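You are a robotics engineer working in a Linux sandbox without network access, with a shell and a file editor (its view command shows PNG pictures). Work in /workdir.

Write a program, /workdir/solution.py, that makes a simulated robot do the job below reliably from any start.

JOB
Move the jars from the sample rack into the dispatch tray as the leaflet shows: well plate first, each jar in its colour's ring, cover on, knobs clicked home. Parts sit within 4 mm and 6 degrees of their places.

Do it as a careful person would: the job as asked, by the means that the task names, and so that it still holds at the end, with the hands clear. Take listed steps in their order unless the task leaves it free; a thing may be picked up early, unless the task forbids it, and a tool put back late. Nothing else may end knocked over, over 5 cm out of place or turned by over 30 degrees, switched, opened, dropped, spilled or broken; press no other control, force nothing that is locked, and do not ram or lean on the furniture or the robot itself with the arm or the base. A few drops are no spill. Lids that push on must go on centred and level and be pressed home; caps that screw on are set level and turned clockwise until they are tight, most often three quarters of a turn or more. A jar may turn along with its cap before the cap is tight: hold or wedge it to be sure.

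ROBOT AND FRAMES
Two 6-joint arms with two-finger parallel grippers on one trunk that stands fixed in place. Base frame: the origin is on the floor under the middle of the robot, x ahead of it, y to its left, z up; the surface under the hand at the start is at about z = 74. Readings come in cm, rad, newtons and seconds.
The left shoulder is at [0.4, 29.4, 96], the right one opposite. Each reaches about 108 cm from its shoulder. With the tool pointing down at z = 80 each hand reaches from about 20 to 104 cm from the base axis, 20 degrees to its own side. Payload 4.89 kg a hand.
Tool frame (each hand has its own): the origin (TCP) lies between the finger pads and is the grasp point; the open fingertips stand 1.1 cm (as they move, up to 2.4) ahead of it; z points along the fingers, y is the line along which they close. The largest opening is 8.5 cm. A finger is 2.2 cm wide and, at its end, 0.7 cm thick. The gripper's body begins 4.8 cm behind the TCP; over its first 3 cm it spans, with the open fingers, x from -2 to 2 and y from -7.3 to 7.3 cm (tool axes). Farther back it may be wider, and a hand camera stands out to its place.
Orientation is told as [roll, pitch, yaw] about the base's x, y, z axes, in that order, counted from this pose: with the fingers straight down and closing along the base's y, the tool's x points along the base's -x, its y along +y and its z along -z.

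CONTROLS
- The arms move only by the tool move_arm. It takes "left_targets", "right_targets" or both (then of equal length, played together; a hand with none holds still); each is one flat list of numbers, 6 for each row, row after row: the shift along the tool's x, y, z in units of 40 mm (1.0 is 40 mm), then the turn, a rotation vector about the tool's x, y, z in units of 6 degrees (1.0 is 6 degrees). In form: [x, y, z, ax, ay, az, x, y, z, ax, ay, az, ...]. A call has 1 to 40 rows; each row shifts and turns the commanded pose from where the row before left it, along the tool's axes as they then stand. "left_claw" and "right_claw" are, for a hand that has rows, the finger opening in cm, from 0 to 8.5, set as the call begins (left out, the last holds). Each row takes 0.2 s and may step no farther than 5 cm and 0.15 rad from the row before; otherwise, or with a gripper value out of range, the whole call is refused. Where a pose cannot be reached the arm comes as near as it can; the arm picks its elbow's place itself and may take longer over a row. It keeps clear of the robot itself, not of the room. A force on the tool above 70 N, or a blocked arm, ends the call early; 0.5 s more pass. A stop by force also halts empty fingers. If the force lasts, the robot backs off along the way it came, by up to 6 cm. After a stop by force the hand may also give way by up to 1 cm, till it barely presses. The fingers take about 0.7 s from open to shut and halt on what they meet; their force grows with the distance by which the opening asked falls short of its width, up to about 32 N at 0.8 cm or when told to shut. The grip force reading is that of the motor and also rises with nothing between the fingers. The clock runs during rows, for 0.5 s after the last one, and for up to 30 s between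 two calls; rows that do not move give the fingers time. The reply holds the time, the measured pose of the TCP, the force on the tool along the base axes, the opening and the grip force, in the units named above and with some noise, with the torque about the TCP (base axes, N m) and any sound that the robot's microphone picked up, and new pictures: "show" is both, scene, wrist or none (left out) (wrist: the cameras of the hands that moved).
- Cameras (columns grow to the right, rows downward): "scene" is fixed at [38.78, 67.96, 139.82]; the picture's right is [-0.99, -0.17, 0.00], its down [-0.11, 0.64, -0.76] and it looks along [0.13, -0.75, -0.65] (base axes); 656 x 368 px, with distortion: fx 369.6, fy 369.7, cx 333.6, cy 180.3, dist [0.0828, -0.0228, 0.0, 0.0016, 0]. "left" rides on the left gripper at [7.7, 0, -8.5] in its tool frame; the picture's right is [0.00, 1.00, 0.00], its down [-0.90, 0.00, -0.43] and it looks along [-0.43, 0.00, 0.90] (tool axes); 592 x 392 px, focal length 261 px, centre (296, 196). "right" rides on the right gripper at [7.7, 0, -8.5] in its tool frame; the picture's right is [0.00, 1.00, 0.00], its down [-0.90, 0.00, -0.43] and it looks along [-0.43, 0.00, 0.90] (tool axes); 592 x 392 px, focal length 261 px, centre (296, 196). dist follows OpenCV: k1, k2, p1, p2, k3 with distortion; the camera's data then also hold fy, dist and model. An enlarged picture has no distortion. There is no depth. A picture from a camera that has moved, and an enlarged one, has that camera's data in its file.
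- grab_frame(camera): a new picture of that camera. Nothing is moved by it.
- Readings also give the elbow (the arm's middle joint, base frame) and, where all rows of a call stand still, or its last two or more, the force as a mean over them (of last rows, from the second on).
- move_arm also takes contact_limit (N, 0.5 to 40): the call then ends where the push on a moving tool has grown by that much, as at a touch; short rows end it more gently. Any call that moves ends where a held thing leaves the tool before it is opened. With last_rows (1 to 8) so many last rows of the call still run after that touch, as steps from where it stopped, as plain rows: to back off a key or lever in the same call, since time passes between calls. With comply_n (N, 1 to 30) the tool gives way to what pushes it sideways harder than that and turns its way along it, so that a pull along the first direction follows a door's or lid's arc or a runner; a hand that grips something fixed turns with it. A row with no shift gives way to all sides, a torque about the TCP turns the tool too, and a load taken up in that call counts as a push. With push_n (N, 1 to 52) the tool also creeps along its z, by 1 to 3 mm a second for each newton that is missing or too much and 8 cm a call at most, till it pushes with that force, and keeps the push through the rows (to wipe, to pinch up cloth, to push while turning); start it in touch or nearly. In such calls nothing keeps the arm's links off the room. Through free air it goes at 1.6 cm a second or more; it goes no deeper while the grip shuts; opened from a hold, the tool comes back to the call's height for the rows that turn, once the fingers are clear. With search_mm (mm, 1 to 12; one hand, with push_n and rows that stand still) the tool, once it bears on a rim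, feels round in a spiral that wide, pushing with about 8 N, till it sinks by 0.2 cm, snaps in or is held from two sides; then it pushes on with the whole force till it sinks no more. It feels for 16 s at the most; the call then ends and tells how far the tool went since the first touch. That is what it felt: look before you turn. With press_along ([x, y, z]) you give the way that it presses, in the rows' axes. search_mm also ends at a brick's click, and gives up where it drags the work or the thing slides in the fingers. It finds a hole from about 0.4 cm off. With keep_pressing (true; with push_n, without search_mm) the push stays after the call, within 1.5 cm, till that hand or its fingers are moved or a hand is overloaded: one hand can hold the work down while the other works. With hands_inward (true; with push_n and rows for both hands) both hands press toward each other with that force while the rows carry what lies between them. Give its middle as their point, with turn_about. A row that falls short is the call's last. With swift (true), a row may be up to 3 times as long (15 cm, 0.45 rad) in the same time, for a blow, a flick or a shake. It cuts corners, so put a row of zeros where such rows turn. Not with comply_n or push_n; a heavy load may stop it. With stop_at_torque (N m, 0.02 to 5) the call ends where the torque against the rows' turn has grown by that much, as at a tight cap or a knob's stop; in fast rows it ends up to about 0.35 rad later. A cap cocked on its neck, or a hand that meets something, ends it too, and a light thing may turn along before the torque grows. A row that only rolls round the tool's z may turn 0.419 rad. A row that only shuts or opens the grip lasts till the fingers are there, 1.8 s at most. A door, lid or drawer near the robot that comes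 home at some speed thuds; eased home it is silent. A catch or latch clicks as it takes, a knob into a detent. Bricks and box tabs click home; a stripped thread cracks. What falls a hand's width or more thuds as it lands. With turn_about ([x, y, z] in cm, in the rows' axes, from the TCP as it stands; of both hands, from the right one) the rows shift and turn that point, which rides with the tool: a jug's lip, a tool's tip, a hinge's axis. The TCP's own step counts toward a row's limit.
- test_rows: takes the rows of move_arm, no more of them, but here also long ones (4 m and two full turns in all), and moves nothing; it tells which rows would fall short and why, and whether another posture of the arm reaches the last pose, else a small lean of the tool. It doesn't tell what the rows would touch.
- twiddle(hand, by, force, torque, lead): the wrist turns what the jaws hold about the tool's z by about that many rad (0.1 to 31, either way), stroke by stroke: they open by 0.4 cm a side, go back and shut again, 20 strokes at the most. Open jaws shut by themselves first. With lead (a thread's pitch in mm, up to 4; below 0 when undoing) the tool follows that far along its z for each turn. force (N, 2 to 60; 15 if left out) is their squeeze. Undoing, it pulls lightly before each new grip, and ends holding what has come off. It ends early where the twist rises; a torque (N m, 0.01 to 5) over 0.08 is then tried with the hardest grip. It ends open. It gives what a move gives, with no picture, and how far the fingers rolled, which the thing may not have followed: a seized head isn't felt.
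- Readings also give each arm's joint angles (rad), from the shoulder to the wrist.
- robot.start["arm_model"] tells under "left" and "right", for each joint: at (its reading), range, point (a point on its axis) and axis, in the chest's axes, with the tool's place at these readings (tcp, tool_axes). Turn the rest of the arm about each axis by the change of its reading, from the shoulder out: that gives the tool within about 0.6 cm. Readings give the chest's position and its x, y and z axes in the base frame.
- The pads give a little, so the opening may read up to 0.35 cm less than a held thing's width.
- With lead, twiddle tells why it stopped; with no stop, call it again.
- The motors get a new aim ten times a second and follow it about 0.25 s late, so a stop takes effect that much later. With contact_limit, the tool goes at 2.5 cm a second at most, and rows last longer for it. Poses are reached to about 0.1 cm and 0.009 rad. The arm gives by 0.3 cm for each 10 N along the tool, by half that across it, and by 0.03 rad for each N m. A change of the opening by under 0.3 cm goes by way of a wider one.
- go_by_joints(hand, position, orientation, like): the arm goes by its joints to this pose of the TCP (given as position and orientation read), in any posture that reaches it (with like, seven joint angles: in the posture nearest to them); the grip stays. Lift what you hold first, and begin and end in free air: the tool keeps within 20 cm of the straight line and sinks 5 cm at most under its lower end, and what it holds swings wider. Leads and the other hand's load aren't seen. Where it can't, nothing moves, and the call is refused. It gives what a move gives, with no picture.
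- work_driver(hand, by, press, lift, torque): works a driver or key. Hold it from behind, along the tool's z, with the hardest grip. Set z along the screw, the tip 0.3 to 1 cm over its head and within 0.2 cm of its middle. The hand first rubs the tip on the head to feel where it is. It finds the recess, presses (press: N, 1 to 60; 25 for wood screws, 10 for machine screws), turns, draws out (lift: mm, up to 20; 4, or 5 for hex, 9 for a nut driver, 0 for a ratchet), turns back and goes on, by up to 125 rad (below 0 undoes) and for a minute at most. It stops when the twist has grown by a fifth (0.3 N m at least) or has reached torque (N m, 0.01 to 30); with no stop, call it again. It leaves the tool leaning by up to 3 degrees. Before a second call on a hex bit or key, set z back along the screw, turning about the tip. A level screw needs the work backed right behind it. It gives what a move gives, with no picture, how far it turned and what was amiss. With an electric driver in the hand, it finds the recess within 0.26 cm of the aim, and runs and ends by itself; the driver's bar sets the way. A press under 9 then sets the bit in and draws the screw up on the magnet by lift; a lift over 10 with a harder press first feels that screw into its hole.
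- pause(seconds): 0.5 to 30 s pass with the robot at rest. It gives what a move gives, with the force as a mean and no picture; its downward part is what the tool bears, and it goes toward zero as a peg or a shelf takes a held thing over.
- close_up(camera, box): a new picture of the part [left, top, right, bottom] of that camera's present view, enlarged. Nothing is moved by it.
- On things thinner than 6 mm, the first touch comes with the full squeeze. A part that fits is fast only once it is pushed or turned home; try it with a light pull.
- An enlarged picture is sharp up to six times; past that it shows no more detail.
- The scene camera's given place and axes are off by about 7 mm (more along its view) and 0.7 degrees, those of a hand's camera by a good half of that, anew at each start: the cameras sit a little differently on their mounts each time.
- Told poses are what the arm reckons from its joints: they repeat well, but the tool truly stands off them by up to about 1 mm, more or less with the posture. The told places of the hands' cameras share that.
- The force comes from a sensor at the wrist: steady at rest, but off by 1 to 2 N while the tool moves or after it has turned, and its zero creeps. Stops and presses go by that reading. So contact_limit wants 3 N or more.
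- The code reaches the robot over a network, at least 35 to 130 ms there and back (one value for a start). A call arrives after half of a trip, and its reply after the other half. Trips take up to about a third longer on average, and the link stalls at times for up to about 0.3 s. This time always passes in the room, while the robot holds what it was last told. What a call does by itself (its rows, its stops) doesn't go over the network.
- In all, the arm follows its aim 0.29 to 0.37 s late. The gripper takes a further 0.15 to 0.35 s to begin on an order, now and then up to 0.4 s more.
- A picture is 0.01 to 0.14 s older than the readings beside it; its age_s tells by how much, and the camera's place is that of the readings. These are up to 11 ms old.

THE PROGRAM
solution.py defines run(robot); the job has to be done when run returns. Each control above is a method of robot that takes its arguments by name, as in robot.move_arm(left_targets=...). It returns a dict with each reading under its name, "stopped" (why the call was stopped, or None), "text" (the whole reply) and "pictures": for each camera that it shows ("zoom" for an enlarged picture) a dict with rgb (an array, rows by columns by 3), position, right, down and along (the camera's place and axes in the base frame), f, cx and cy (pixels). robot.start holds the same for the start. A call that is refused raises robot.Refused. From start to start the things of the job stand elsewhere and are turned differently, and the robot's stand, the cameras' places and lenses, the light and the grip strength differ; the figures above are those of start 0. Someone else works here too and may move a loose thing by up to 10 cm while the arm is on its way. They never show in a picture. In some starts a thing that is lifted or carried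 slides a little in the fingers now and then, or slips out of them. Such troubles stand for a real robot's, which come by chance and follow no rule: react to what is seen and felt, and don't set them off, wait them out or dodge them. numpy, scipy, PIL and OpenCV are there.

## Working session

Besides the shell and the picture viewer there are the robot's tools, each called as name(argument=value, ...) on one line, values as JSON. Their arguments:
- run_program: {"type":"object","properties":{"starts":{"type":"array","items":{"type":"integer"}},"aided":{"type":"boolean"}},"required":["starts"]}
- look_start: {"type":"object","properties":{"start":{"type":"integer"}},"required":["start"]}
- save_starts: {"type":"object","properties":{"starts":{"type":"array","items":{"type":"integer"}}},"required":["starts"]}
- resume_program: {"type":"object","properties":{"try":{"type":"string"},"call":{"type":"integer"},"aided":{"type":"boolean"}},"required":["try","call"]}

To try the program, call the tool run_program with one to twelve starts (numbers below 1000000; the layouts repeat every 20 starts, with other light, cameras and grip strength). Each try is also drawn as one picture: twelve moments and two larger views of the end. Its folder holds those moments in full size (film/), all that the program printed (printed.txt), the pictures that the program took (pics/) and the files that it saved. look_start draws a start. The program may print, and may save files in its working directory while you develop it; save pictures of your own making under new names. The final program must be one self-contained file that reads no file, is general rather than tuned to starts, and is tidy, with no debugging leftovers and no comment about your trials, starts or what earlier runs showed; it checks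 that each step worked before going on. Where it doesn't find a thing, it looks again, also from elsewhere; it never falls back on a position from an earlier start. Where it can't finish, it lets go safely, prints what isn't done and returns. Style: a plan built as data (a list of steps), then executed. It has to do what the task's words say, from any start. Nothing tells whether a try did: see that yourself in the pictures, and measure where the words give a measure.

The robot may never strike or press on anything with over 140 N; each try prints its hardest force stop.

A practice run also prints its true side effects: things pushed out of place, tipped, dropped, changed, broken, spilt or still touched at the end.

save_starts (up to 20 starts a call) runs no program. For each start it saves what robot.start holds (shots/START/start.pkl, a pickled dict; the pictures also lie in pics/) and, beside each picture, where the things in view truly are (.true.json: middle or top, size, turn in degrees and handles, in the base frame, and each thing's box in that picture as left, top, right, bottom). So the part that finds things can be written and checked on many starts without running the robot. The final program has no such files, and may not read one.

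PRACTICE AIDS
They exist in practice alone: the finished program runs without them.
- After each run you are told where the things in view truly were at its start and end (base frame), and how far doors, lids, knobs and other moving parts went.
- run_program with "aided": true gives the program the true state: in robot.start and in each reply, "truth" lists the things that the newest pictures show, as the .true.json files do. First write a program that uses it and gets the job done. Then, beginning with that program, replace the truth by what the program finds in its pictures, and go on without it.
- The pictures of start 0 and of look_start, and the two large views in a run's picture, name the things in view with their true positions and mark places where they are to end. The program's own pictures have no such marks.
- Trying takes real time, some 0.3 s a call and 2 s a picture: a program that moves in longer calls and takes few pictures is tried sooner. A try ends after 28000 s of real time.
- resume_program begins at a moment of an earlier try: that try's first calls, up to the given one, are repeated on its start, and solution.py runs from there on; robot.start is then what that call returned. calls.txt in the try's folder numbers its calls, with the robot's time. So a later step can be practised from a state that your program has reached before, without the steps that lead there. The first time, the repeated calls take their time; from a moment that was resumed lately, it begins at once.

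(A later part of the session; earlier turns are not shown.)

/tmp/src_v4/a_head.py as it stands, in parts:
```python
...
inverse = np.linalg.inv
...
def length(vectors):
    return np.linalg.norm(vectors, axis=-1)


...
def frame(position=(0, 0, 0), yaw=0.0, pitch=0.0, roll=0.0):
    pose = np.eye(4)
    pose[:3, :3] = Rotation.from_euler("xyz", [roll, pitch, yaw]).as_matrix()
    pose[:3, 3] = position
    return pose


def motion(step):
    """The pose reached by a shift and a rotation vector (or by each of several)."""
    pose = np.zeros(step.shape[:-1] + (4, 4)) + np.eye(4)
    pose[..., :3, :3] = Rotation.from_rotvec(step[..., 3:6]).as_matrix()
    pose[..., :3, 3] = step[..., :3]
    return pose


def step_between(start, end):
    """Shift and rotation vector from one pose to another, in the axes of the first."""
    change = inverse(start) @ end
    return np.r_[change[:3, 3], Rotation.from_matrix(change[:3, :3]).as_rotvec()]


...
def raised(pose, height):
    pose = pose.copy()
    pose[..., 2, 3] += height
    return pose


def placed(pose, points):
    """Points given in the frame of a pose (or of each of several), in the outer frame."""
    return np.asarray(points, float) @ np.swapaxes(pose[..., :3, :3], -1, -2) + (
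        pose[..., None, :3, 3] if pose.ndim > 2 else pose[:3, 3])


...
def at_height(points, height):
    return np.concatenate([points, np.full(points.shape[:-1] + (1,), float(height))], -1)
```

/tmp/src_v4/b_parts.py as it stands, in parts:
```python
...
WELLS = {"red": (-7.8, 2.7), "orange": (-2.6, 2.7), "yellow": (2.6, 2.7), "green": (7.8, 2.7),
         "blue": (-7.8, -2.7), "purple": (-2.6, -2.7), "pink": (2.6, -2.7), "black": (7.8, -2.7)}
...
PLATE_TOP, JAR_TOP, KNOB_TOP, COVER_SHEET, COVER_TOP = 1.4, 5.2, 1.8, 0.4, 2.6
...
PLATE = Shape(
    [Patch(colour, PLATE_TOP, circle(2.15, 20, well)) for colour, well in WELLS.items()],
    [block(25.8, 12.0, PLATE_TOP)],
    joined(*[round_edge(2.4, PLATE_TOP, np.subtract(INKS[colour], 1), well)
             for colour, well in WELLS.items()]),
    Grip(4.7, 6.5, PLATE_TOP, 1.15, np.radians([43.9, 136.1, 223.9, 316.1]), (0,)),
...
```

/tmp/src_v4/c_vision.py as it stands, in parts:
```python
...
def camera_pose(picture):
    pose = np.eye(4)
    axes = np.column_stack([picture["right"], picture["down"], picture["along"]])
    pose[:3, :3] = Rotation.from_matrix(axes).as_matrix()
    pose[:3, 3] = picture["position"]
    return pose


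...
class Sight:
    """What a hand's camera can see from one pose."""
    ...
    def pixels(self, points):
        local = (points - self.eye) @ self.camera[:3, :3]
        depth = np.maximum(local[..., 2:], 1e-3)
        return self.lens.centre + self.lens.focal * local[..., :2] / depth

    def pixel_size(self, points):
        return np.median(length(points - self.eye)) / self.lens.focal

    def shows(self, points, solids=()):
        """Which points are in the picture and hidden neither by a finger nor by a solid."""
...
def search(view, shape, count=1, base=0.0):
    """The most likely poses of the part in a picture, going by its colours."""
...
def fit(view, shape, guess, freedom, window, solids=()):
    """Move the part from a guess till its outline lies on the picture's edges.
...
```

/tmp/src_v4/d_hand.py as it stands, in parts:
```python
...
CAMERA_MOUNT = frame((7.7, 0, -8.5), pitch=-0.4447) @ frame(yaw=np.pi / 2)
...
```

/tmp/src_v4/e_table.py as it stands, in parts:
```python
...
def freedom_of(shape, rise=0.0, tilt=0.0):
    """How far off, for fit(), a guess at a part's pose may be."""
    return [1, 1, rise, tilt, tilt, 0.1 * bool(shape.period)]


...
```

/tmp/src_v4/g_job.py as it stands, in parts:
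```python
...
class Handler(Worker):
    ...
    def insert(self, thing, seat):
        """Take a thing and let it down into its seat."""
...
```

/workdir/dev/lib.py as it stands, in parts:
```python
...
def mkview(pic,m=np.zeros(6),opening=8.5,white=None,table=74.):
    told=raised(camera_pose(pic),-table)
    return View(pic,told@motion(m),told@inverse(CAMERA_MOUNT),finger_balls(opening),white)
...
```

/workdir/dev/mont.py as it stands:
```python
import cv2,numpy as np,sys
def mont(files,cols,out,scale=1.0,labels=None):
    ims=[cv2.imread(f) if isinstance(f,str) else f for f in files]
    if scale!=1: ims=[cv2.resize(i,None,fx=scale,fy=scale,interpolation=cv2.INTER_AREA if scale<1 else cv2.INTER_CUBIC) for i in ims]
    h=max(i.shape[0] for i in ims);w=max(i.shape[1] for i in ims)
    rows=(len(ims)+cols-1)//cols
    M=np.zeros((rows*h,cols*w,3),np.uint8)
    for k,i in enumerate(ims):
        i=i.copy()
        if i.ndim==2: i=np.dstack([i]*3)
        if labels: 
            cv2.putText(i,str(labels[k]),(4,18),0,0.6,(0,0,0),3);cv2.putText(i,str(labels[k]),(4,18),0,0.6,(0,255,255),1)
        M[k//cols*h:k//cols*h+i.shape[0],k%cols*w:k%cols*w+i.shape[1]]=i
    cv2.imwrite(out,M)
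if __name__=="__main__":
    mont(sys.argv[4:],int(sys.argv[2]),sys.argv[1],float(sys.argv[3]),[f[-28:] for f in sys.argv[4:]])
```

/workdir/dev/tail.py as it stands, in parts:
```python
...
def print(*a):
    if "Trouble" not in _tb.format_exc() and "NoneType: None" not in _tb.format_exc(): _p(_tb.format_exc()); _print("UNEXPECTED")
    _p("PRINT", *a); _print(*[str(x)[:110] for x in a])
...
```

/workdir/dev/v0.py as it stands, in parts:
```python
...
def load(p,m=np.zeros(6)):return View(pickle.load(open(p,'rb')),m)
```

```bash
cd /workdir/runs; for s in 127 133; do echo "=== $s"; grep "mount" 039_start$s/log.txt; sed -n '/== set the well/,$p' 039_start$s/log.txt | grep -v "grasp_for\|look_at\|  fit view.*sup 0.[0-5]" | sed 's/^ *//' | cut -c1-210; python3 - <<E
import pickle
r=pickle.load(open('039_start$s/rec.pkl','rb'))
print([t for t in r['start']['truth'] if 'tray' in t['name']])
E
done
```

```text
=== 127
   mount [ 0.242  0.235 -0.197 -0.005 -0.006  0.001] [44.84 31.63 0.00 | r0.0 p0.0 y171.4]
== set the well plate into the tray
> locate_tray (left)
#24 t82.9 left 10  [44.24, 11.62, 91.52] [-0.003, 0.0, -2.354] F [-3.2, -2.3, 2.9] w 8.51 0.0  
TRUE sample rack [60.9, -10.7, 74.8] yaw 2.0 tilt 0 in tool [-4.06 27.6  16.64]
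TRUE leaflet [84.6, 13.0, 87.3] yaw -92.0 tilt 0 in tool [29.45 27.64  4.14]
fit view#25 Fit([45.78 12.87 -0.00 | r-0.0 p-0.0 y-9.5] sup 0.97 shown 0.90 doubt 0.023) moved [ 0.019 -0.066 -0.    -0.    -0.    -0.001]
bestfit view#25 Fit([45.78 12.87 -0.00 | r-0.0 p-0.0 y-9.5] sup 0.97 shown 0.90 doubt 0.023) moved [ 0.019 -0.066 -0.    -0.    -0.    -0.001]
< locate_tray  -> view#25
> insert (well plate)
> fetch (well plate)
> pick (left,well plate)
#26 t84.8 left 2 {'left_claw': 6.5} [44.25, 11.64, 91.52] [-0.003, 0.0, -2.354] F [-3.0, -2.3, 2.8] w 6.53 0.0  
> approach (left,well plate)
#27 t89.4 left 19  [44.83, 31.65, 83.48] [0.002, -0.005, -0.916] F [-1.1, -1.2, 1.4] w 6.53 0.0  
fit view#28 Fit([44.87 31.61 -0.00 | r-0.0 p-0.0 y171.4] sup 1.00 shown 0.95 doubt 0.010) moved [-0.032  0.015 -0.    -0.    -0.     0.   ]
bestfit view#28 Fit([44.87 31.61 -0.00 | r-0.0 p-0.0 y171.4] sup 1.00 shown 0.95 doubt 0.010) moved [-0.032  0.015 -0.    -0.    -0.     0.   ]
#29 t91.8 left 6  [44.93, 31.62, 78.49] [0.002, -0.005, -0.916] F [-1.4, -0.8, 1.7] w 6.53 0.1  
< approach  -> [44.87 31.61 2.42 | r-0.0 p0.0 y-52.5]
#30 t93.7 left 6 {'contact_limit': 5} [44.93, 31.6, 76.37] [0.002, -0.005, -0.916] F [0.5, -0.3, 0.1] w 6.53 0.0  
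fit view#31 Fit([44.85 31.60 -0.02 | r0.0 p-0.0 y171.4] sup 0.97 shown 0.77 doubt 0.010) moved [ 0.016  0.014 -0.023  0.    -0.    -0.   ]
#32 t95.7 left 2 {'left_claw': 3.5} [44.93, 31.61, 76.39] [-0.003, 0.002, -0.915] F [0.4, -0.1, -0.3] w 4.54 39.5  
TRUE well plate [44.9, 31.6, 74.7] yaw 171.0 tilt 0 in tool [ 0.01 -0.02  1.69]
#33 t97.5 left 5  [44.88, 31.61, 78.82] [-0.004, 0.003, -0.916] F [-0.1, -0.1, -4.1] w 4.54 38.5  
TRUE well plate [44.9, 31.6, 77.1] yaw 171.0 tilt 0 in tool [-0.03  0.02  1.72]
< fetch  -> left
> line_up (left)
#34 t107.5 left 40  [42.92, 17.68, 85.47] [-0.002, 0.0, 2.04] F [4.3, 4.4, -8.1] w 4.54 38.6  
TRUE well plate [42.9, 17.7, 83.8] yaw -19.0 tilt 0 in tool [-0.03  0.01  1.67]
TRUE sample rack [60.9, -10.7, 74.8] yaw 2.0 tilt 0 in tool [33.44 -3.18 10.68]
#35 t109.8 left 8  [42.77, 16.88, 85.53] [-0.004, 0.002, 2.206] F [4.9, 4.1, -8.5] w 4.54 38.3  
TRUE well plate [42.8, 16.9, 83.8] yaw -10.0 tilt 0 in tool [-0.   -0.03  1.73]
fit view#36 Fit([45.78 12.89 -0.00 | r-0.0 p-0.0 y-9.5] sup 1.00 shown 0.23 doubt 0.038) moved [ 0.005  0.016 -0.     0.    -0.    -0.   ]
> check_grip (left)
fit view#37 Fit([42.88 16.91 9.11 | r0.0 p-0.1 y-9.8] sup 0.98 shown 0.74 doubt 0.010) moved [ 0.07   0.065 -0.002 -0.    -0.001 -0.   ]
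bestfit view#37 Fit([42.88 16.91 9.11 | r0.0 p-0.1 y-9.8] sup 0.98 shown 0.74 doubt 0.010) moved [ 0.07   0.065 -0.002 -0.    -0.001 -0.   ]
hold [-0.011 -0.     2.36 ] [ 0.001 -0.003 -1.   ] width 4.54
< line_up  -> [45.78 12.88 3.06 | r-0.1 p0.1 y126.8]
#38 t112.0 left 5  [45.81, 12.84, 85.47] [-0.005, 0.0, 2.215] F [4.5, 4.5, -8.0] w 4.54 38.9  
TRUE well plate [45.8, 12.8, 83.8] yaw -9.0 tilt 0 in tool [0.03 0.04 1.67]
#39 t114.7 left 21 {'contact_limit': 6} [45.9, 12.81, 82.25] [-0.005, 0.0, 2.216] F [0.5, -0.6, -2.4] w 4.54 38.8 STOP stopped in row 10 (left hand): the force on the tool changed by as much as was asked 
TRUE well plate [45.9, 12.8, 80.6] yaw -9.0 tilt 0 in tool [0.01 0.01 1.65]
#40 t121.3 left 3 {'push_n': 8, 'search_mm': 4} [45.57, 12.94, 77.09] [-0.007, 0.007, 2.215] F [0.5, -0.6, -3.1] w 4.54 38.9 STOP stopped in row 3 (left hand): it sank and bears again, or is held from two sides
TRUE well plate [45.6, 12.9, 75.4] yaw -9.0 tilt 0 in tool [0.04 0.01 1.69]
> check_grip (left)
fit view#41 Fit([45.71 12.99 0.70 | r0.1 p-0.1 y-9.3] sup 0.97 shown 0.74 doubt 0.010) moved [ 0.111  0.06  -0.028  0.002  0.006  0.001]
bestfit view#41 Fit([45.71 12.99 0.70 | r0.1 p-0.1 y-9.3] sup 0.97 shown 0.74 doubt 0.010) moved [ 0.111  0.06  -0.028  0.002  0.006  0.001]
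hold [-0.013 -0.     2.359] [ 0.005 -0.004 -1.   ] width 4.54
> let_go (left)
#42 t123.3 left 2 {'left_claw': 6.5} [45.59, 12.93, 77.08] [-0.005, 0.005, 2.217] F [0.2, -0.3, -0.8] w 6.53 0.1  
#43 t125.5 left 7  [45.6, 12.93, 82.09] [-0.005, 0.005, 2.217] F [0.0, -0.8, -0.4] w 6.53 0.0  
> locate_tray (left)
#44 t128.1 left 9  [45.42, 14.64, 91.55] [0.007, -0.002, 1.691] F [-0.2, -1.5, 0.3] w 6.53 0.0  
fit view#45 Fit([45.77 12.90 -0.00 | r0.0 p-0.0 y-9.5] sup 0.97 shown 0.99 doubt 0.021) moved [-0.019  0.009  0.     0.    -0.     0.001]
bestfit view#45 Fit([45.77 12.90 -0.00 | r0.0 p-0.0 y-9.5] sup 0.97 shown 0.99 doubt 0.021) moved [-0.019  0.009  0.     0.    -0.     0.001]
< locate_tray  -> view#45
> confirm (left,well plate,view#45)
fit view#45 Fit([45.75 12.98 0.70 | r0.0 p-0.0 y-9.2] sup 0.99 shown 1.00 doubt 0.013) moved [-0.029  0.071  0.     0.    -0.     0.004]
bestfit view#45 Fit([45.75 12.98 0.70 | r0.0 p-0.0 y-9.2] sup 0.99 shown 1.00 doubt 0.013) moved [-0.029  0.071  0.     0.    -0.     0.004]
fit view#45 Fit([45.77 12.90 0.00 | r0.0 p-0.0 y-9.5] sup 0.97 shown 0.99 doubt 0.020) moved [ 0.  0.  0.  0. -0.  0.]
PRINT The tray is packed.
[{'name': 'dispatch tray', 'centre': [45.6, 12.9, 77.6], 'size': [26.8, 13.0, 7.2], 'yaw': -10.0, 'tilt': 0, 'foot_top_z': [74.0, 81.2]}]
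=== 133
   mount [-0.256 -0.268  1.106 -0.006  0.004 -0.   ] [69.55 45.53 0.00 | r0.0 p0.0 y-0.9]
== set the well plate into the tray
> locate_tray (left)
#24 t83.2 left 11  [60.69, 24.98, 91.56] [-0.004, 0.001, 2.62] F [0.6, 0.1, 4.9] w 8.51 0.1  
TRUE sample rack [71.5, 0.0, 74.8] yaw 0.0 tilt 0 in tool [21.8  16.34 16.72]
fit view#25 Fit([62.28 23.72 -0.00 | r-0.0 p-0.0 y-96.4] sup 0.95 shown 0.94 doubt 0.022) moved [ 0.046  0.027 -0.    -0.    -0.    -0.001]
bestfit view#25 Fit([62.28 23.72 -0.00 | r-0.0 p-0.0 y-96.4] sup 0.95 shown 0.94 doubt 0.022) moved [ 0.046  0.027 -0.    -0.    -0.    -0.001]
< locate_tray  -> view#25
> insert (well plate)
> fetch (well plate)
> pick (left,well plate)
#26 t85.0 left 2 {'left_claw': 6.5} [60.69, 24.97, 91.56] [-0.004, 0.003, 2.62] F [0.1, 0.2, 5.0] w 6.53 0.0  
> approach (left,well plate)
#27 t88.1 left 11  [69.56, 45.55, 83.44] [0.003, 0.0, 2.361] F [0.0, 0.3, 5.1] w 6.53 0.0  
fit view#28 Fit([69.58 45.53 -0.00 | r-0.0 p-0.0 y-0.9] sup 0.99 shown 0.97 doubt 0.009) moved [ 0.032  0.007 -0.    -0.    -0.    -0.001]
bestfit view#28 Fit([69.58 45.53 -0.00 | r-0.0 p-0.0 y-0.9] sup 0.99 shown 0.97 doubt 0.009) moved [ 0.032  0.007 -0.    -0.    -0.    -0.001]
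#29 t90.3 left 6  [69.63, 45.52, 78.54] [0.003, 0.0, 2.361] F [0.3, 0.0, 4.7] w 6.53 0.0  
< approach  -> [69.58 45.53 2.42 | r0.0 p0.0 y135.2]
#30 t92.3 left 6 {'contact_limit': 5} [69.66, 45.5, 76.34] [0.003, 0.0, 2.361] F [-0.4, -0.1, 0.1] w 6.53 0.1  
fit view#31 Fit([69.58 45.58 -0.01 | r-0.0 p0.0 y-0.9] sup 0.99 shown 0.76 doubt 0.009) moved [ 0.001  0.041 -0.012 -0.     0.    -0.   ]
#32 t94.2 left 2 {'left_claw': 3.5} [69.64, 45.53, 76.37] [-0.005, -0.002, 2.363] F [-0.7, 0.6, 3.0] w 4.55 30.5  
TRUE well plate [69.6, 45.5, 74.7] yaw -1.0 tilt 0 in tool [-0.    0.06  1.67]
#33 t95.9 left 5  [69.61, 45.54, 78.88] [-0.005, -0.002, 2.362] F [0.2, -0.1, -3.2] w 4.55 30.2  
TRUE well plate [69.6, 45.5, 77.2] yaw -1.0 tilt 0 in tool [0.02 0.04 1.68]
< fetch  -> left
> line_up (left)
#34 t103.1 left 28  [66.04, 26.92, 85.56] [-0.002, -0.002, 0.697] F [0.3, 0.2, -6.2] w 4.55 30.2  
TRUE well plate [66.0, 26.9, 83.9] yaw -96.0 tilt 0 in tool [0.05 0.01 1.66]
TRUE sample rack [71.5, 0.0, 74.8] yaw 0.0 tilt 0 in tool [ 13.12 -24.12  10.78]
fit view#35 Fit([62.26 23.72 -0.00 | r-0.0 p-0.0 y-96.4] sup 1.00 shown 0.22 doubt 0.039) moved [ 0.005 -0.023  0.     0.    -0.     0.001]
> check_grip (left)
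fit view#36 Fit([66.08 26.79 9.16 | r-0.1 p0.2 y-96.4] sup 0.99 shown 0.72 doubt 0.010) moved [ 0.172 -0.002 -0.013  0.     0.001 -0.001]
bestfit view#36 Fit([66.08 26.79 9.16 | r-0.1 p0.2 y-96.4] sup 0.99 shown 0.72 doubt 0.010) moved [ 0.172 -0.002 -0.013  0.     0.001 -0.001]
hold [ 0.019 -0.006  2.363] [-0.001 -0.006 -1.   ] width 4.55
< line_up  -> [62.26 23.74 3.06 | r-0.3 p-0.0 y39.9]
#37 t105.1 left 5  [62.26, 23.76, 85.52] [-0.006, 0.003, 0.695] F [-0.4, -0.5, -6.1] w 4.55 29.7  
TRUE well plate [62.2, 23.7, 83.8] yaw -96.0 tilt 0 in tool [0.08 0.   1.72]
#38 t110.1 left 21 {'contact_limit': 6} [62.3, 23.77, 77.08] [-0.005, 0.0, 0.696] F [0.1, 0.0, -2.7] w 4.55 30.0 STOP stopped in row 21 (left hand): the force on the tool changed by as much as was asked 
TRUE dispatch tray [62.2, 23.8, 77.6] yaw -96.0 tilt 0 in tool [ 0.06  0.08 -0.52]
TRUE well plate [62.3, 23.7, 75.4] yaw -96.0 tilt 0 in tool [ 0.04 -0.05  1.68]
> check_grip (left)
fit view#39 Fit([62.39 23.61 0.68 | r-0.0 p-0.1 y-96.5] sup 0.99 shown 0.72 doubt 0.010) moved [ 0.128  0.105 -0.039  0.    -0.001 -0.001]
bestfit view#39 Fit([62.39 23.61 0.68 | r-0.0 p-0.1 y-96.5] sup 0.99 shown 0.72 doubt 0.010) moved [ 0.128  0.105 -0.039  0.    -0.001 -0.001]
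hold [ 0.017 -0.006  2.363] [ 0.001 -0.006 -1.   ] width 4.55
> let_go (left)
#40 t111.8 left 2 {'left_claw': 6.5} [62.31, 23.77, 77.08] [-0.005, 0.002, 0.696] F [0.0, -0.3, -0.3] w 6.57 0.1  
#41 t113.9 left 7  [62.32, 23.78, 82.06] [-0.005, 0.002, 0.696] F [0.1, 0.2, -0.3] w 6.57 0.2  
> locate_tray (left)
#42 t116.2 left 7  [63.63, 25.13, 91.51] [-0.005, 0.002, 0.696] F [0.2, -0.1, -0.1] w 6.57 0.1  
fit view#43 Fit([62.31 23.68 -0.00 | r-0.0 p-0.0 y-96.4] sup 0.97 shown 0.85 doubt 0.024) moved [ 0.03   0.051 -0.    -0.    -0.    -0.001]
bestfit view#43 Fit([62.31 23.68 -0.00 | r-0.0 p-0.0 y-96.4] sup 0.97 shown 0.85 doubt 0.024) moved [ 0.03   0.051 -0.    -0.    -0.    -0.001]
< locate_tray  -> view#43
> confirm (left,well plate,view#43)
fit view#43 Fit([62.41 23.60 0.70 | r-0.0 p-0.0 y-96.5] sup 1.00 shown 0.99 doubt 0.012) moved [ 0.066  0.106 -0.     0.    -0.    -0.001]
bestfit view#43 Fit([62.41 23.60 0.70 | r-0.0 p-0.0 y-96.5] sup 1.00 shown 0.99 doubt 0.012) moved [ 0.066  0.106 -0.     0.    -0.    -0.001]
fit view#43 Fit([62.31 23.68 -0.00 | r-0.0 p-0.0 y-96.4] sup 0.97 shown 0.85 doubt 0.022) moved [ 0. -0. -0. -0. -0.  0.]
PRINT The tray is packed.
[{'name': 'dispatch tray', 'centre': [62.2, 23.9, 77.6], 'size': [26.8, 13.0, 7.2], 'yaw': -96.0, 'tilt': 0, 'foot_top_z': [74.0, 81.2]}]
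```

```bash
cd /workdir/dev; cat > /tmp/q2.py <<'E'
import sys; sys.path.insert(0,'/workdir/dev')
from lib import *
for run in ['039_start127','039_start133','037_start122']:
    rec=pickle.load(open('/workdir/runs/%s/rec.pkl'%run,'rb')); print(run)
    for p in rec['pics'][:40]:
        h=rec['states'][p['n']-1]['hands'][p['side']=='right']
        tool=raised(camera_pose(p),-74)@inverse(CAMERA_MOUNT)
        print(p['n'],p['side'],p['held'],'read->cam',step_between(h['pose'],tool),'base',(tool-h['pose'])[:3,3],' aim->cam base',(tool-h['aim'])[:3,3], step_between(h['aim'],tool)[3:])
E
python3 /tmp/q2.py; cat ../start0/pics/000_left.json
```

```text
039_start127
5 left None read->cam [-0.152  0.056  0.049 -0.    -0.001 -0.002] base [ 0.152  0.056 -0.049]  aim->cam base [ 0.136  0.104 -0.065] [-0.    -0.001 -0.002]
7 left None read->cam [-0.139  0.035  0.021 -0.    -0.001 -0.002] base [ 0.139  0.035 -0.021]  aim->cam base [ 0.131  0.051 -0.069] [-0.    -0.001 -0.002]
9 left None read->cam [-0.138  0.058  0.013 -0.    -0.001 -0.002] base [ 0.138  0.058 -0.013]  aim->cam base [ 0.122  0.09  -0.029] [-0.    -0.001 -0.002]
11 left None read->cam [-0.14   0.012  0.001 -0.    -0.001 -0.001] base [ 0.14   0.012 -0.001]  aim->cam base [ 0.164 -0.004 -0.025] [-0.    -0.001 -0.001]
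13 left None read->cam [-0.169  0.084  0.032 -0.    -0.001 -0.001] base [ 0.169  0.084 -0.032]  aim->cam base [ 0.153  0.092 -0.064] [-0.    -0.001 -0.001]
15 left None read->cam [-0.083 -0.133  0.036 -0.    -0.001 -0.001] base [ 0.15   0.045 -0.036]  aim->cam base [ 0.148  0.036 -0.06 ] [-0.002 -0.003  0.001]
17 left None read->cam [-0.063 -0.135  0.037 -0.    -0.001 -0.001] base [ 0.146  0.025 -0.037]  aim->cam base [ 0.128  0.022 -0.069] [-0.002 -0.003  0.001]
19 left None read->cam [-0.048 -0.128  0.026  0.002 -0.    -0.003] base [ 0.136  0.013 -0.026]  aim->cam base [ 0.125  0.002 -0.026] [ 0.003 -0.     0.   ]
21 left None read->cam [ 0.049  0.132  0.046 -0.     0.    -0.003] base [ 0.14   0.013 -0.046]  aim->cam base [ 0.17  -0.022 -0.062] [-0.    -0.001 -0.002]
23 left None read->cam [ 0.048  0.131  0.035 -0.     0.    -0.002] base [ 0.138  0.012 -0.035]  aim->cam base [ 0.136 -0.039 -0.067] [-0.    -0.002 -0.002]
25 left None read->cam [ 0.09   0.074  0.027  0.    -0.    -0.002] base [ 0.116  0.011 -0.028]  aim->cam base [ 0.153 -0.022 -0.052] [ 0.003 -0.    -0.004]
28 left None read->cam [-0.09   0.144  0.031  0.    -0.    -0.002] base [ 0.17   0.016 -0.03 ]  aim->cam base [ 0.163  0.033 -0.046] [-0.001 -0.004 -0.002]
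31 left None read->cam [-0.073  0.135  0.054  0.001  0.    -0.001] base [ 0.152  0.024 -0.053]  aim->cam base [ 0.214  0.015 -0.101] [-0.001 -0.005 -0.001]
36 left well plate read->cam [ 0.051 -0.094  0.056  0.     0.    -0.002] base [ 0.106  0.015 -0.055]  aim->cam base [ 0.11  -0.012 -0.114] [0.001 0.    0.001]
37 left well plate read->cam [ 0.051 -0.094  0.056  0.     0.    -0.002] base [ 0.106  0.015 -0.055]  aim->cam base [ 0.109 -0.012 -0.114] [0.001 0.    0.001]
41 left well plate read->cam [ 0.045 -0.122  0.03  -0.001 -0.002 -0.002] base [ 0.125  0.037 -0.029]  aim->cam base [ 0.125  0.037 -0.029] [-0.001 -0.002 -0.002]
45 left None read->cam [-0.025 -0.13   0.037  0.001  0.    -0.001] base [ 0.126  0.04  -0.038]  aim->cam base [ 0.169 -0.011 -0.038] [-0.004 -0.001 -0.001]
039_start133
5 left None read->cam [-0.11  -0.149  0.04   0.002  0.     0.001] base [ 0.11  -0.149 -0.04 ]  aim->cam base [ 0.094 -0.149 -0.032] [ 0.002  0.    -0.   ]
7 left None read->cam [-0.074 -0.136  0.025  0.001  0.001  0.001] base [ 0.074 -0.136 -0.025]  aim->cam base [ 0.074 -0.144 -0.025] [ 0.001  0.001 -0.   ]
9 left None read->cam [-0.098 -0.129  0.011  0.002  0.     0.001] base [ 0.098 -0.128 -0.011]  aim->cam base [ 0.082 -0.136  0.005] [ 0.002  0.    -0.   ]
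11 left None read->cam [-0.087 -0.145  0.062  0.002  0.     0.001] base [ 0.088 -0.145 -0.062]  aim->cam base [ 0.04  -0.137 -0.022] [ 0.002  0.    -0.001]
13 left None read->cam [-0.086 -0.148  0.043  0.002  0.     0.001] base [ 0.086 -0.148 -0.043]  aim->cam base [ 0.07  -0.148 -0.067] [ 0.002  0.    -0.   ]
15 left None read->cam [-0.065 -0.122  0.044  0.001  0.001  0.001] base [ 0.065 -0.122 -0.044]  aim->cam base [ 0.123 -0.166 -0.028] [ 0.001  0.001 -0.001]
17 left None read->cam [-0.065 -0.17   0.005  0.002  0.001 -0.001] base [ 0.065 -0.17  -0.005]  aim->cam base [ 0.123 -0.173 -0.053] [ 0.002  0.001 -0.001]
19 left None read->cam [-0.063 -0.138  0.066  0.001  0.001  0.001] base [ 0.063 -0.137 -0.066]  aim->cam base [ 0.098 -0.156 -0.042] [ 0.001  0.001 -0.   ]
21 left None read->cam [ 0.028  0.144  0.019 -0.002 -0.001 -0.   ] base [ 0.028 -0.144 -0.019]  aim->cam base [ 0.062 -0.179 -0.003] [-0.004 -0.001  0.003]
23 left None read->cam [ 0.06   0.132  0.031 -0.002 -0.001  0.   ] base [ 0.059 -0.133 -0.03 ]  aim->cam base [ 0.118 -0.167 -0.022] [-0.004 -0.001  0.003]
25 left None read->cam [ 0.106  0.069  0.051 -0.002  0.002  0.001] base [ 0.057 -0.113 -0.051]  aim->cam base [ 0.075 -0.105 -0.043] [ 0.001  0.003 -0.001]
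28 left None read->cam [ 0.148  0.046  0.046 -0.001  0.001 -0.001] base [ 0.073 -0.138 -0.046]  aim->cam base [ 0.081 -0.12  -0.094] [-0.004  0.001 -0.002]
31 left None read->cam [ 0.096  0.041  0.013 -0.001  0.    -0.001] base [ 0.04  -0.096 -0.013]  aim->cam base [ 0.117 -0.131 -0.091] [-0.004  0.    -0.002]
35 left well plate read->cam [ 0.037 -0.111  0.032  0.001  0.001  0.002] base [ 0.043 -0.109 -0.032]  aim->cam base [ 0.029 -0.084 -0.058] [-0.002  0.001  0.001]
36 left well plate read->cam [ 0.036 -0.11   0.032  0.001  0.001  0.001] base [ 0.043 -0.108 -0.032]  aim->cam base [ 0.028 -0.083 -0.057] [-0.002  0.001  0.001]
39 left well plate read->cam [ 0.016 -0.161  0.04   0.001  0.003  0.001] base [ 0.091 -0.134 -0.04 ]  aim->cam base [ 0.091 -0.134 -0.04 ] [0.001 0.003 0.001]
43 left None read->cam [ 0.029 -0.168  0.041  0.001  0.001  0.   ] base [ 0.085 -0.148 -0.04 ]  aim->cam base [ 0.05  -0.125 -0.072] [0.005 0.002 0.   ]
037_start122
5 left None read->cam [ 0.073 -0.092  0.044  0.001 -0.001  0.001] base [-0.073 -0.092 -0.044]  aim->cam base [-0.089 -0.132 -0.028] [ 0.001 -0.001  0.003]
7 left None read->cam [ 0.06  -0.122  0.031  0.001 -0.001  0.001] base [-0.06  -0.122 -0.031]  aim->cam base [-0.068 -0.106 -0.007] [ 0.001 -0.001  0.003]
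9 left None read->cam [ 0.057 -0.104  0.047  0.001 -0.     0.001] base [-0.057 -0.104 -0.047]  aim->cam base [-0.033 -0.096 -0.015] [ 0.001 -0.     0.003]
11 left None read->cam [ 0.051 -0.084  0.031  0.001 -0.001  0.001] base [-0.051 -0.084 -0.031]  aim->cam base [-0.051 -0.076 -0.007] [ 0.001 -0.001  0.003]
13 left None read->cam [ 0.052 -0.102  0.013  0.001 -0.001  0.001] base [-0.053 -0.102 -0.013]  aim->cam base [-0.069 -0.166  0.011] [ 0.001 -0.001  0.003]
15 left None read->cam [ 0.022 -0.123  0.056  0.001 -0.001  0.001] base [-0.053 -0.114 -0.056]  aim->cam base [-0.072 -0.12  -0.032] [ 0.001 -0.001  0.002]
17 left None read->cam [ 0.046 -0.12   0.018  0.001 -0.002  0.002] base [-0.076 -0.104 -0.018]  aim->cam base [-0.07  -0.138 -0.034] [ 0.001 -0.001  0.002]
19 left None read->cam [ 0.03  -0.105  0.018  0.001 -0.002  0.001] base [-0.056 -0.093 -0.018]  aim->cam base [-0.099 -0.111 -0.002] [ 0.001 -0.001  0.002]
21 left None read->cam [-0.063  0.055  0.034 -0.002  0.001  0.002] base [-0.075 -0.037 -0.034]  aim->cam base [-0.11  -0.062 -0.026] [ 0. -0. -0.]
23 left None read->cam [-0.073  0.079  0.057 -0.001  0.002  0.002] base [-0.091 -0.057 -0.057]  aim->cam base [-0.134 -0.09  -0.033] [ 0.  0. -0.]
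25 left None read->cam [-0.029  0.112  0.018 -0.001  0.002  0.002] base [-0.1   -0.059 -0.017]  aim->cam base [-0.127 -0.021 -0.033] [-0.004  0.004  0.001]
28 left None read->cam [-0.005  0.102  0.017  0.001  0.002  0.003] base [-0.071 -0.074 -0.017]  aim->cam base [-0.069 -0.079 -0.009] [0.001 0.004 0.005]
31 left None read->cam [-0.018  0.105  0.038  0.     0.002  0.003] base [-0.082 -0.068 -0.038]  aim->cam base [-0.081 -0.04   0.014] [0.    0.005 0.005]
36 left well plate read->cam [-0.016 -0.135  0.025 -0.    -0.     0.001] base [-0.089 -0.103 -0.025]  aim->cam base [-0.067 -0.12  -0.035] [-0.002  0.001  0.001]
37 left well plate read->cam [-0.015 -0.135  0.025 -0.    -0.     0.001] base [-0.09  -0.103 -0.025]  aim->cam base [-0.067 -0.119 -0.035] [-0.002  0.001  0.001]
44 left None read->cam [-0.076 -0.093  0.021 -0.001 -0.001  0.001] base [-0.073 -0.094 -0.021]  aim->cam base [-0.103 -0.066 -0.053] [-0.004 -0.001 -0.001]
46 left None read->cam [-0.1   -0.109  0.041 -0.002 -0.001  0.001] base [-0.084 -0.122 -0.041]  aim->cam base [-0.096 -0.112 -0.001] [-0.004 -0.001 -0.001]
49 left None read->cam [ 0.004 -0.13   0.05  -0.001 -0.002  0.003] base [-0.099 -0.085 -0.05 ]  aim->cam base [-0.106 -0.053 -0.034] [0.001 0.004 0.004]
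52 left None read->cam [-0.006 -0.132  0.039 -0.    -0.001  0.002] base [-0.094 -0.094 -0.039]  aim->cam base [-0.11  -0.084 -0.098] [-0.    -0.001  0.003]
56 left well plate read->cam [-0.032 -0.121  0.004  0.    -0.001  0.001] base [-0.068 -0.106 -0.004]  aim->cam base [-0.068 -0.084 -0.021] [ 0.003 -0.003  0.004]
57 left well plate read->cam [-0.032 -0.121  0.004  0.    -0.001  0.001] base [-0.068 -0.106 -0.004]  aim->cam base [-0.068 -0.084 -0.021] [ 0.003 -0.003  0.004]
60 left well plate read->cam [-0.003 -0.144  0.02   0.     0.     0.002] base [-0.104 -0.1   -0.02 ]  aim->cam base [-0.104 -0.1   -0.02 ] [0.    0.    0.002]
64 left None read->cam [-0.04  -0.141  0.007 -0.001 -0.002  0.002] base [-0.077 -0.124 -0.007]  aim->cam base [-0.093 -0.115 -0.023] [ 0.002 -0.002  0.002]
67 right None read->cam [-0.022 -0.027  0.015  0.001  0.001  0.001] base [ 0.032  0.014 -0.015]  aim->cam base [ 0.019  0.051 -0.039] [0.003 0.002 0.004]
69 right None read->cam [ 0.009 -0.04   0.02   0.001  0.002  0.001] base [ 0.036 -0.019 -0.02 ]  aim->cam base [-0.002  0.022 -0.076] [0.002 0.002 0.004]
71 right None read->cam [ 0.033 -0.022 -0.013  0.001  0.001  0.001] base [ 0.013 -0.038  0.013]  aim->cam base [-0.033  0.011 -0.019] [0.003 0.002 0.005]
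73 right None read->cam [-0.041 -0.013 -0.012 -0.002 -0.002  0.002] base [-0.023 -0.036  0.012]  aim->cam base [-0.093 -0.011 -0.028] [-0.    -0.002 -0.002]
75 right None read->cam [-0.055 -0.029 -0.021 -0.002 -0.001  0.001] base [-0.042 -0.046  0.021]  aim->cam base [-0.096 -0.004 -0.019] [-0.    -0.001 -0.002]
77 right None read->cam [ 0.015 -0.055 -0.003  0.001 -0.001  0.002] base [-0.015 -0.055  0.002]  aim->cam base [0.009 0.009 0.018] [-0.    -0.003  0.005]
79 right None read->cam [ 0.014 -0.043 -0.013  0.001 -0.001  0.003] base [-0.014 -0.043  0.013]  aim->cam base [-0.006  0.037 -0.003] [-0.001 -0.003  0.005]
81 right None read->cam [ 0.013 -0.042 -0.034  0.001 -0.001  0.002] base [-0.014 -0.042  0.034]  aim->cam base [-0.022 -0.002 -0.014] [-0.    -0.003  0.005]
84 right None read->cam [-0.028 -0.033 -0.019  0.001 -0.     0.002] base [-0.004 -0.043  0.019]  aim->cam base [ 0.004 -0.016  0.013] [ 0.001 -0.002  0.003]
85 right None read->cam [-0.041 -0.032 -0.019  0.001 -0.     0.001] base [ 0.006 -0.052  0.019]  aim->cam base [ 0.014 -0.026  0.013] [ 0.001 -0.002  0.003]
88 right None read->cam [-0.033 -0.032 -0.008 -0.001 -0.     0.001] base [ 0.001 -0.046  0.008]  aim->cam base [ 0.007 -0.012  0.026] [ 0.001 -0.002  0.003]
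92 right red jar read->cam [ 0.018 -0.025  0.017  0.001  0.     0.002] base [-0.005 -0.031 -0.017]  aim->cam base [-0.093 -0.026  0.026] [-0.001  0.    -0.001]
93 right red jar read->cam [ 0.009 -0.03   0.017  0.001  0.     0.002] base [ 0.006 -0.031 -0.017]  aim->cam base [-0.082 -0.026  0.027] [-0.001  0.    -0.001]
96 right red jar read->cam [-0.005 -0.03  -0.014  0.     0.     0.003] base [ 0.017 -0.025  0.014]  aim->cam base [ 0.018 -0.033  0.234] [ 0.002  0.    -0.002]
99 right None read->cam [ 0.012 -0.044 -0.015  0.     0.     0.003] base [ 0.009 -0.045  0.015]  aim->cam base [-0.023 -0.052  0.095] [ 0.002  0.    -0.001]
101 right None read->cam [ 0.01  -0.009 -0.034  0.002 -0.001  0.002] base [-0.006 -0.012  0.034]  aim->cam base [-0.011 -0.015  0.052] [0.    0.    0.002]
102 right None read->cam [ 0.007 -0.009 -0.046  0.002 -0.002  0.002] base [-0.004 -0.011  0.046]  aim->cam base [-0.008 -0.014  0.065] [0.    0.    0.002]
{"position": [52.72, 3.39, 109.95], "right": [-0.0014, 1.0, 0.0011], "down": [0.9033, 0.0009, 0.4289], "along": [0.4289, 0.0016, -0.9033], "f": 261.4, "cx": 296.0, "cy": 196.0, "age_s": 0.038}
```

```bash
cd /workdir/dev; cat > b1.py <<'E'
from lib import *
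import os
from multiprocessing import Pool
rings = at_height(np.array([*WELLS.values()]), PLATE_TOP)
def one(run):
    try: rec=pickle.load(open('/workdir/runs/%s/rec.pkl'%run,'rb'))
    except Exception as e: return []
    if not rec['start'].get('truth') or 'states' not in rec: return []
    out=[]
    for side in ('left','right'):
        ps=[p for p in rec['pics'] if p['side']==side and p['n']-1 in rec['states']]
        for p in ps:
            p['read']=rec['states'][p['n']-1]['hands'][side=='right']['pose']; p['tool']=raised(camera_pose(p),-74)@inverse(CAMERA_MOUNT)
        cal=[p for p in ps if 'calibrate' in p['by']][:5]
        if len(cal)<5: continue
        t=np.mean([(p['read']-p['tool'])[:3,3] for p in cal],0)
        r=np.mean([Rotation.from_matrix(p['read'][:3,:3]@p['tool'][:3,:3].T).as_rotvec() for p in cal],0)
        def var(p,k):
            T=p['tool'].copy()
            if k>=1: T[:3,3]+=t
            if k==2: T[:3,:3]=Rotation.from_rotvec(r).as_matrix()@T[:3,:3]
            return p['read'] if k==3 else T
        shots=[]; P=[x[1] for x in cal[0]['things'] if x[0]=='well plate'][0]
        tp=[x for x in cal[2]['truth'] if x['name']=='well plate']
        if not tp: continue
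        for p in cal:
            p['rgb']=cv2.imdecode(p['png'],cv2.IMREAD_COLOR)
            v=mkview(p,np.zeros(6),p['width'],rec['states'][p['n']]['hands'][side=='right']['white'])
            res=fit(v,PLATE,P,freedom_of(PLATE,1,0.05),0.35)
            for g in search(v,PLATE,base=P[2,3]) if res.support<0.9 else []: res=fit(v,PLATE,g,freedom_of(PLATE,1,0.05),0.35)
            if res.support<0.8: break
            c=placed(res.pose,rings); shots.append((p,v,v.pixels(c),v.shows(c)))
        if len(shots)<5: continue
        row=[]
        for k in range(4):
            def misfit(u):
                c=placed(P@frame((*u[6:8],0),u[8]),rings); e=[]
                for p,v,px,sh in shots:
                    s=Sight(v.lens,var(p,k)@CAMERA_MOUNT@motion(u),None,None); e.append((s.pixels(c)-px)[sh]*s.pixel_size(c))
                return np.concatenate(e).ravel()
            s=least_squares(misfit,np.zeros(9),x_scale='jac')
            Q=P@frame((*s.x[6:8],0),s.x[8])
            row+= [s.fun.std(), length(Q[:2,3]-tp[0]['centre'][:2])]
        out.append((run,side,t,r,row))
    return out
runs={}
for r in sorted(os.listdir('../runs')):
    if os.path.exists('../runs/%s/rec.pkl'%r) and 'start' in r: runs[r.split('_',1)[1]]=r
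with Pool(4) as pool: res=sum(pool.map(one,list(runs.values())),[])
for x in res: print(x[0],x[1],x[2],x[3]*1000,np.array(x[4]))
print(np.median([x[4] for x in res],0))
E
time python3 b1.py
```

```text
011_start4 left [-0.094 -0.048  0.024] [ 2.51   0.335 -2.9  ] [0.009 0.053 0.009 0.074 0.007 0.051 0.005 0.043]
011_start4 right [-0.015 -0.004 -0.   ] [ 2.547  0.375 -2.723] [0.019 0.01  0.019 0.021 0.007 0.056 0.008 0.06 ]
011_start3 left [ 0.082 -0.079  0.049] [ 0.589 -0.159  0.52 ] [0.008 0.09  0.008 0.043 0.007 0.034 0.007 0.031]
011_start3 right [ 0.011 -0.014  0.014] [-0.314  0.031 -0.187] [0.004 0.048 0.004 0.05  0.004 0.055 0.011 0.055]
011_start5 left [-0.074  0.136  0.034] [ 0.371 -0.238  1.191] [0.006 0.193 0.006 0.069 0.006 0.061 0.013 0.062]
011_start5 right [-0.02   0.021 -0.014] [-0.03  -0.319  1.496] [0.015 0.122 0.015 0.093 0.016 0.097 0.018 0.096]
011_start6 left [0.107 0.104 0.029] [-0.278 -0.53  -1.361] [0.008 0.123 0.008 0.055 0.008 0.065 0.01  0.066]
011_start6 right [ 0.024  0.035 -0.017] [ 0.055 -0.282 -2.153] [0.008 0.077 0.008 0.035 0.008 0.031 0.008 0.022]
012_start10 left [0.082 0.113 0.026] [-0.973  0.152 -1.423] [0.028 0.073 0.028 0.172 0.024 0.155 0.02  0.158]
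012_start10 right [ 0.018  0.025 -0.008] [-1.128 -0.176 -0.622] [0.014 0.052 0.014 0.04  0.007 0.031 0.007 0.028]
016_start1 left [-0.103 -0.021  0.029] [ 0.666 -1.255 -1.153] [0.01  0.032 0.01  0.077 0.006 0.051 0.007 0.044]
016_start1 right [-0.005 -0.005  0.003] [-0.004 -2.008 -1.2  ] [0.008 0.042 0.008 0.037 0.01  0.052 0.005 0.047]
016_start12 left [ 0.085 -0.11   0.039] [ 0.093 -0.453 -0.388] [0.006 0.161 0.006 0.04  0.007 0.032 0.01  0.023]
016_start12 right [ 0.058 -0.025  0.283] [-0.194 -0.438 -0.08 ] [0.009 0.12  0.009 0.057 0.011 0.051 0.014 0.07 ]
016_start2 left [ 0.083 -0.068  0.031] [ 0.206 -0.518  0.329] [0.009 0.166 0.009 0.063 0.008 0.063 0.004 0.064]
016_start2 right [ 0.032 -0.016 -0.005] [ 0.134 -0.549  0.421] [0.01  0.081 0.01  0.046 0.012 0.042 0.014 0.045]
026_start21 left [-0.13   0.089  0.036] [-0.144  1.027  0.719] [0.006 0.155 0.006 0.079 0.009 0.096 0.015 0.1  ]
021_start27 left [0.145 0.044 0.034] [-2.167  0.716 -1.025] [0.01  0.146 0.01  0.032 0.013 0.013 0.005 0.014]
021_start27 right [ 0.036  0.015 -0.008] [-2.298  0.596 -0.688] [0.015 0.032 0.015 0.067 0.009 0.039 0.008 0.03 ]
021_start29 left [-0.131 -0.012  0.039] [ 0.237 -0.567  0.397] [0.005 0.184 0.005 0.066 0.006 0.075 0.01  0.073]
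021_start29 right [-0.015 -0.011  0.007] [ 0.407 -0.999 -0.299] [0.004 0.101 0.004 0.088 0.007 0.104 0.008 0.108]
021_start32 left [-0.091  0.117  0.036] [ 0.22  -0.713  1.036] [0.01  0.095 0.01  0.07  0.007 0.059 0.008 0.051]
021_start32 right [-0.029  0.027 -0.003] [-0.184 -1.417  0.346] [0.012 0.056 0.012 0.027 0.01  0.026 0.011 0.017]
022_start40 left [-0.006  0.14   0.027] [-1.192  1.549 -0.265] [0.008 0.091 0.008 0.058 0.014 0.035 0.014 0.031]
022_start40 right [-0.013  0.026 -0.02 ] [-0.753  1.567 -0.753] [0.013 0.052 0.013 0.074 0.006 0.094 0.007 0.088]
022_start42 left [-0.1    0.057  0.03 ] [-0.541  1.275  0.877] [0.01  0.125 0.01  0.106 0.009 0.096 0.012 0.097]
022_start42 right [-0.028  0.009 -0.011] [-0.403  0.573  0.756] [0.013 0.05  0.013 0.021 0.011 0.015 0.012 0.016]
022_start51 left [ 0.072 -0.094  0.029] [-0.226 -1.259  1.424] [0.009 0.129 0.009 0.019 0.002 0.009 0.006 0.017]
022_start51 right [ 0.036 -0.031  0.009] [ 0.05  -0.691  1.315] [0.009 0.081 0.009 0.036 0.006 0.034 0.014 0.036]
024_start53 left [ 0.149 -0.014  0.02 ] [ 0.17  -0.129 -2.212] [0.006 0.149 0.006 0.074 0.006 0.077 0.008 0.093]
024_start53 right [0.03  0.011 0.018] [-0.03  -0.028 -1.726] [0.013 0.079 0.013 0.06  0.013 0.06  0.01  0.072]
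022_start54 left [-0.148 -0.089  0.032] [-1.092 -0.355 -1.06 ] [0.015 0.144 0.015 0.029 0.015 0.038 0.007 0.029]
022_start54 right [-0.022 -0.031 -0.002] [-0.729 -1.45  -1.897] [0.007 0.123 0.007 0.086 0.005 0.087 0.018 0.088]
022_start55 left [-0.002 -0.134  0.023] [ 0.49   1.479 -0.198] [0.018 0.076 0.018 0.058 0.013 0.056 0.008 0.055]
022_start55 right [-0.009 -0.022 -0.   ] [ 0.631  2.545 -0.175] [0.019 0.037 0.019 0.06  0.009 0.074 0.009 0.068]
022_start56 left [-0.071  0.127  0.033] [-0.026 -0.701 -0.178] [0.006 0.156 0.006 0.102 0.007 0.089 0.01  0.092]
022_start56 right [-0.003  0.024 -0.014] [-0.021 -0.513  0.112] [0.016 0.071 0.016 0.078 0.017 0.085 0.009 0.087]
022_start57 left [-0.092  0.107  0.037] [-0.164  0.905 -0.035] [0.01  0.127 0.01  0.057 0.006 0.05  0.011 0.052]
022_start57 right [-0.033  0.013 -0.011] [-0.24   0.713  0.164] [0.007 0.058 0.007 0.031 0.011 0.036 0.009 0.033]
023_start61 left [-0.13   0.079  0.036] [-0.273  0.826  1.852] [0.013 0.163 0.013 0.045 0.008 0.033 0.011 0.035]
023_start61 right [-0.033  0.011  0.007] [-0.803  0.437  1.732] [0.005 0.106 0.005 0.071 0.005 0.066 0.012 0.073]
029_start63 left [-0.074  0.054  0.045] [-0.576 -0.056  0.978] [0.012 0.087 0.012 0.013 0.009 0.019 0.022 0.014]
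029_start63 right [-0.033  0.012  0.006] [-1.572  0.299  1.73 ] [0.021 0.109 0.021 0.105 0.03  0.134 0.02  0.129]
023_start65 left [-0.068 -0.091  0.029] [1.348 0.66  1.132] [0.017 0.01  0.017 0.117 0.01  0.11  0.011 0.104]
023_start65 right [-0.001 -0.023  0.002] [2.224 1.005 0.406] [0.01  0.068 0.01  0.078 0.01  0.048 0.007 0.049]
028_start79 left [ 0.101 -0.073  0.025] [-0.828  0.941  0.006] [0.01  0.158 0.01  0.073 0.014 0.055 0.013 0.057]
028_start79 right [ 0.01  -0.01  -0.006] [-0.34   0.665  0.613] [0.008 0.056 0.008 0.045 0.011 0.057 0.01  0.06 ]
029_start64 left [0.108 0.111 0.038] [-1.119  1.942  1.624] [0.017 0.154 0.017 0.008 0.01  0.038 0.015 0.034]
029_start64 right [ 0.01   0.016 -0.009] [0.128 2.068 0.851] [0.009 0.061 0.009 0.048 0.012 0.083 0.01  0.082]
026_start66 left [-0.111  0.012  0.047] [0.932 0.6   0.966] [0.012 0.177 0.012 0.066 0.007 0.052 0.013 0.052]
024_start68 left [-0.032 -0.155  0.028] [-0.053  1.154 -0.095] [0.012 0.126 0.012 0.037 0.008 0.053 0.014 0.047]
024_start68 right [-0.004 -0.035 -0.001] [ 0.236  1.059 -0.28 ] [0.009 0.057 0.009 0.022 0.012 0.03  0.011 0.034]
024_start70 left [-0.151  0.024  0.08 ] [-0.839 -0.438  0.216] [0.006 0.19  0.006 0.044 0.008 0.048 0.009 0.054]
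024_start70 right [-0.038 -0.013  0.003] [-0.67  -0.168  0.716] [0.011 0.03  0.011 0.044 0.008 0.039 0.007 0.039]
024_start78 left [-0.051 -0.117  0.033] [-0.599  0.754  0.512] [0.008 0.129 0.008 0.119 0.011 0.133 0.015 0.138]
024_start78 right [-0.017 -0.032  0.001] [-0.667  0.272  1.12 ] [0.012 0.077 0.012 0.05  0.009 0.045 0.01  0.035]
026_start102 left [ 0.04  -0.101  0.039] [0.782 1.135 1.625] [0.01  0.105 0.01  0.005 0.014 0.024 0.012 0.024]
026_start103 left [ 0.042 -0.143  0.026] [ 0.058 -1.15   0.176] [0.007 0.129 0.007 0.058 0.007 0.079 0.009 0.077]
037_start122 left [0.07  0.081 0.037] [1.521 1.238 1.852] [0.01  0.13  0.01  0.05  0.008 0.017 0.009 0.022]
037_start122 right [-0.003  0.025 -0.002] [1.646 0.933 1.245] [0.009 0.038 0.009 0.013 0.01  0.021 0.01  0.029]
035_start109 left [-0.043  0.088  0.151] [ 0.432 -0.447  0.331] [0.007 0.091 0.008 0.027 0.008 0.038 0.012 0.051]
035_start109 right [-0.016  0.02   0.014] [ 0.155 -0.84  -0.086] [0.014 0.061 0.014 0.037 0.015 0.04  0.013 0.038]
035_start110 left [0.056 0.145 0.032] [-0.182  0.438 -0.812] [0.006 0.109 0.006 0.058 0.006 0.049 0.007 0.05 ]
035_start110 right [0.002 0.033 0.121] [-0.252  0.692 -0.836] [0.026 0.086 0.026 0.069 0.026 0.06  0.023 0.059]
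036_start117 left [0.031 0.126 0.04 ] [-1.417 -0.514 -2.254] [0.008 0.118 0.008 0.07  0.008 0.049 0.006 0.041]
036_start117 right [ 0.005  0.018 -0.014] [-1.486 -0.144 -0.865] [0.011 0.064 0.011 0.058 0.006 0.061 0.006 0.061]
035_start123 left [-0.086 -0.062  0.031] [ 1.043  0.159 -0.108] [0.013 0.057 0.013 0.05  0.016 0.043 0.007 0.042]
035_start123 right [-0.023  0.001  0.014] [ 1.168 -0.627 -0.572] [0.016 0.08  0.016 0.091 0.009 0.067 0.004 0.068]
039_start115 left [-0.103 -0.023  0.05 ] [ 2.794  0.946 -0.464] [0.018 0.097 0.018 0.085 0.007 0.055 0.006 0.047]
039_start127 left [-0.142 -0.022  0.036] [-0.465  0.397 -1.957] [0.006 0.142 0.006 0.008 0.004 0.011 0.008 0.007]
039_start130 left [ 0.088 -0.054  0.039] [1.113 0.794 1.317] [0.008 0.057 0.008 0.088 0.005 0.066 0.013 0.06 ]
039_start133 left [-0.056  0.141  0.033] [ 1.637 -0.932  0.291] [0.013 0.179 0.013 0.031 0.014 0.012 0.007 0.015]
[0.01  0.091 0.01  0.057 0.009 0.051 0.01  0.051]
real	0m28.530s
user	0m53.177s
sys	0m1.416s
```

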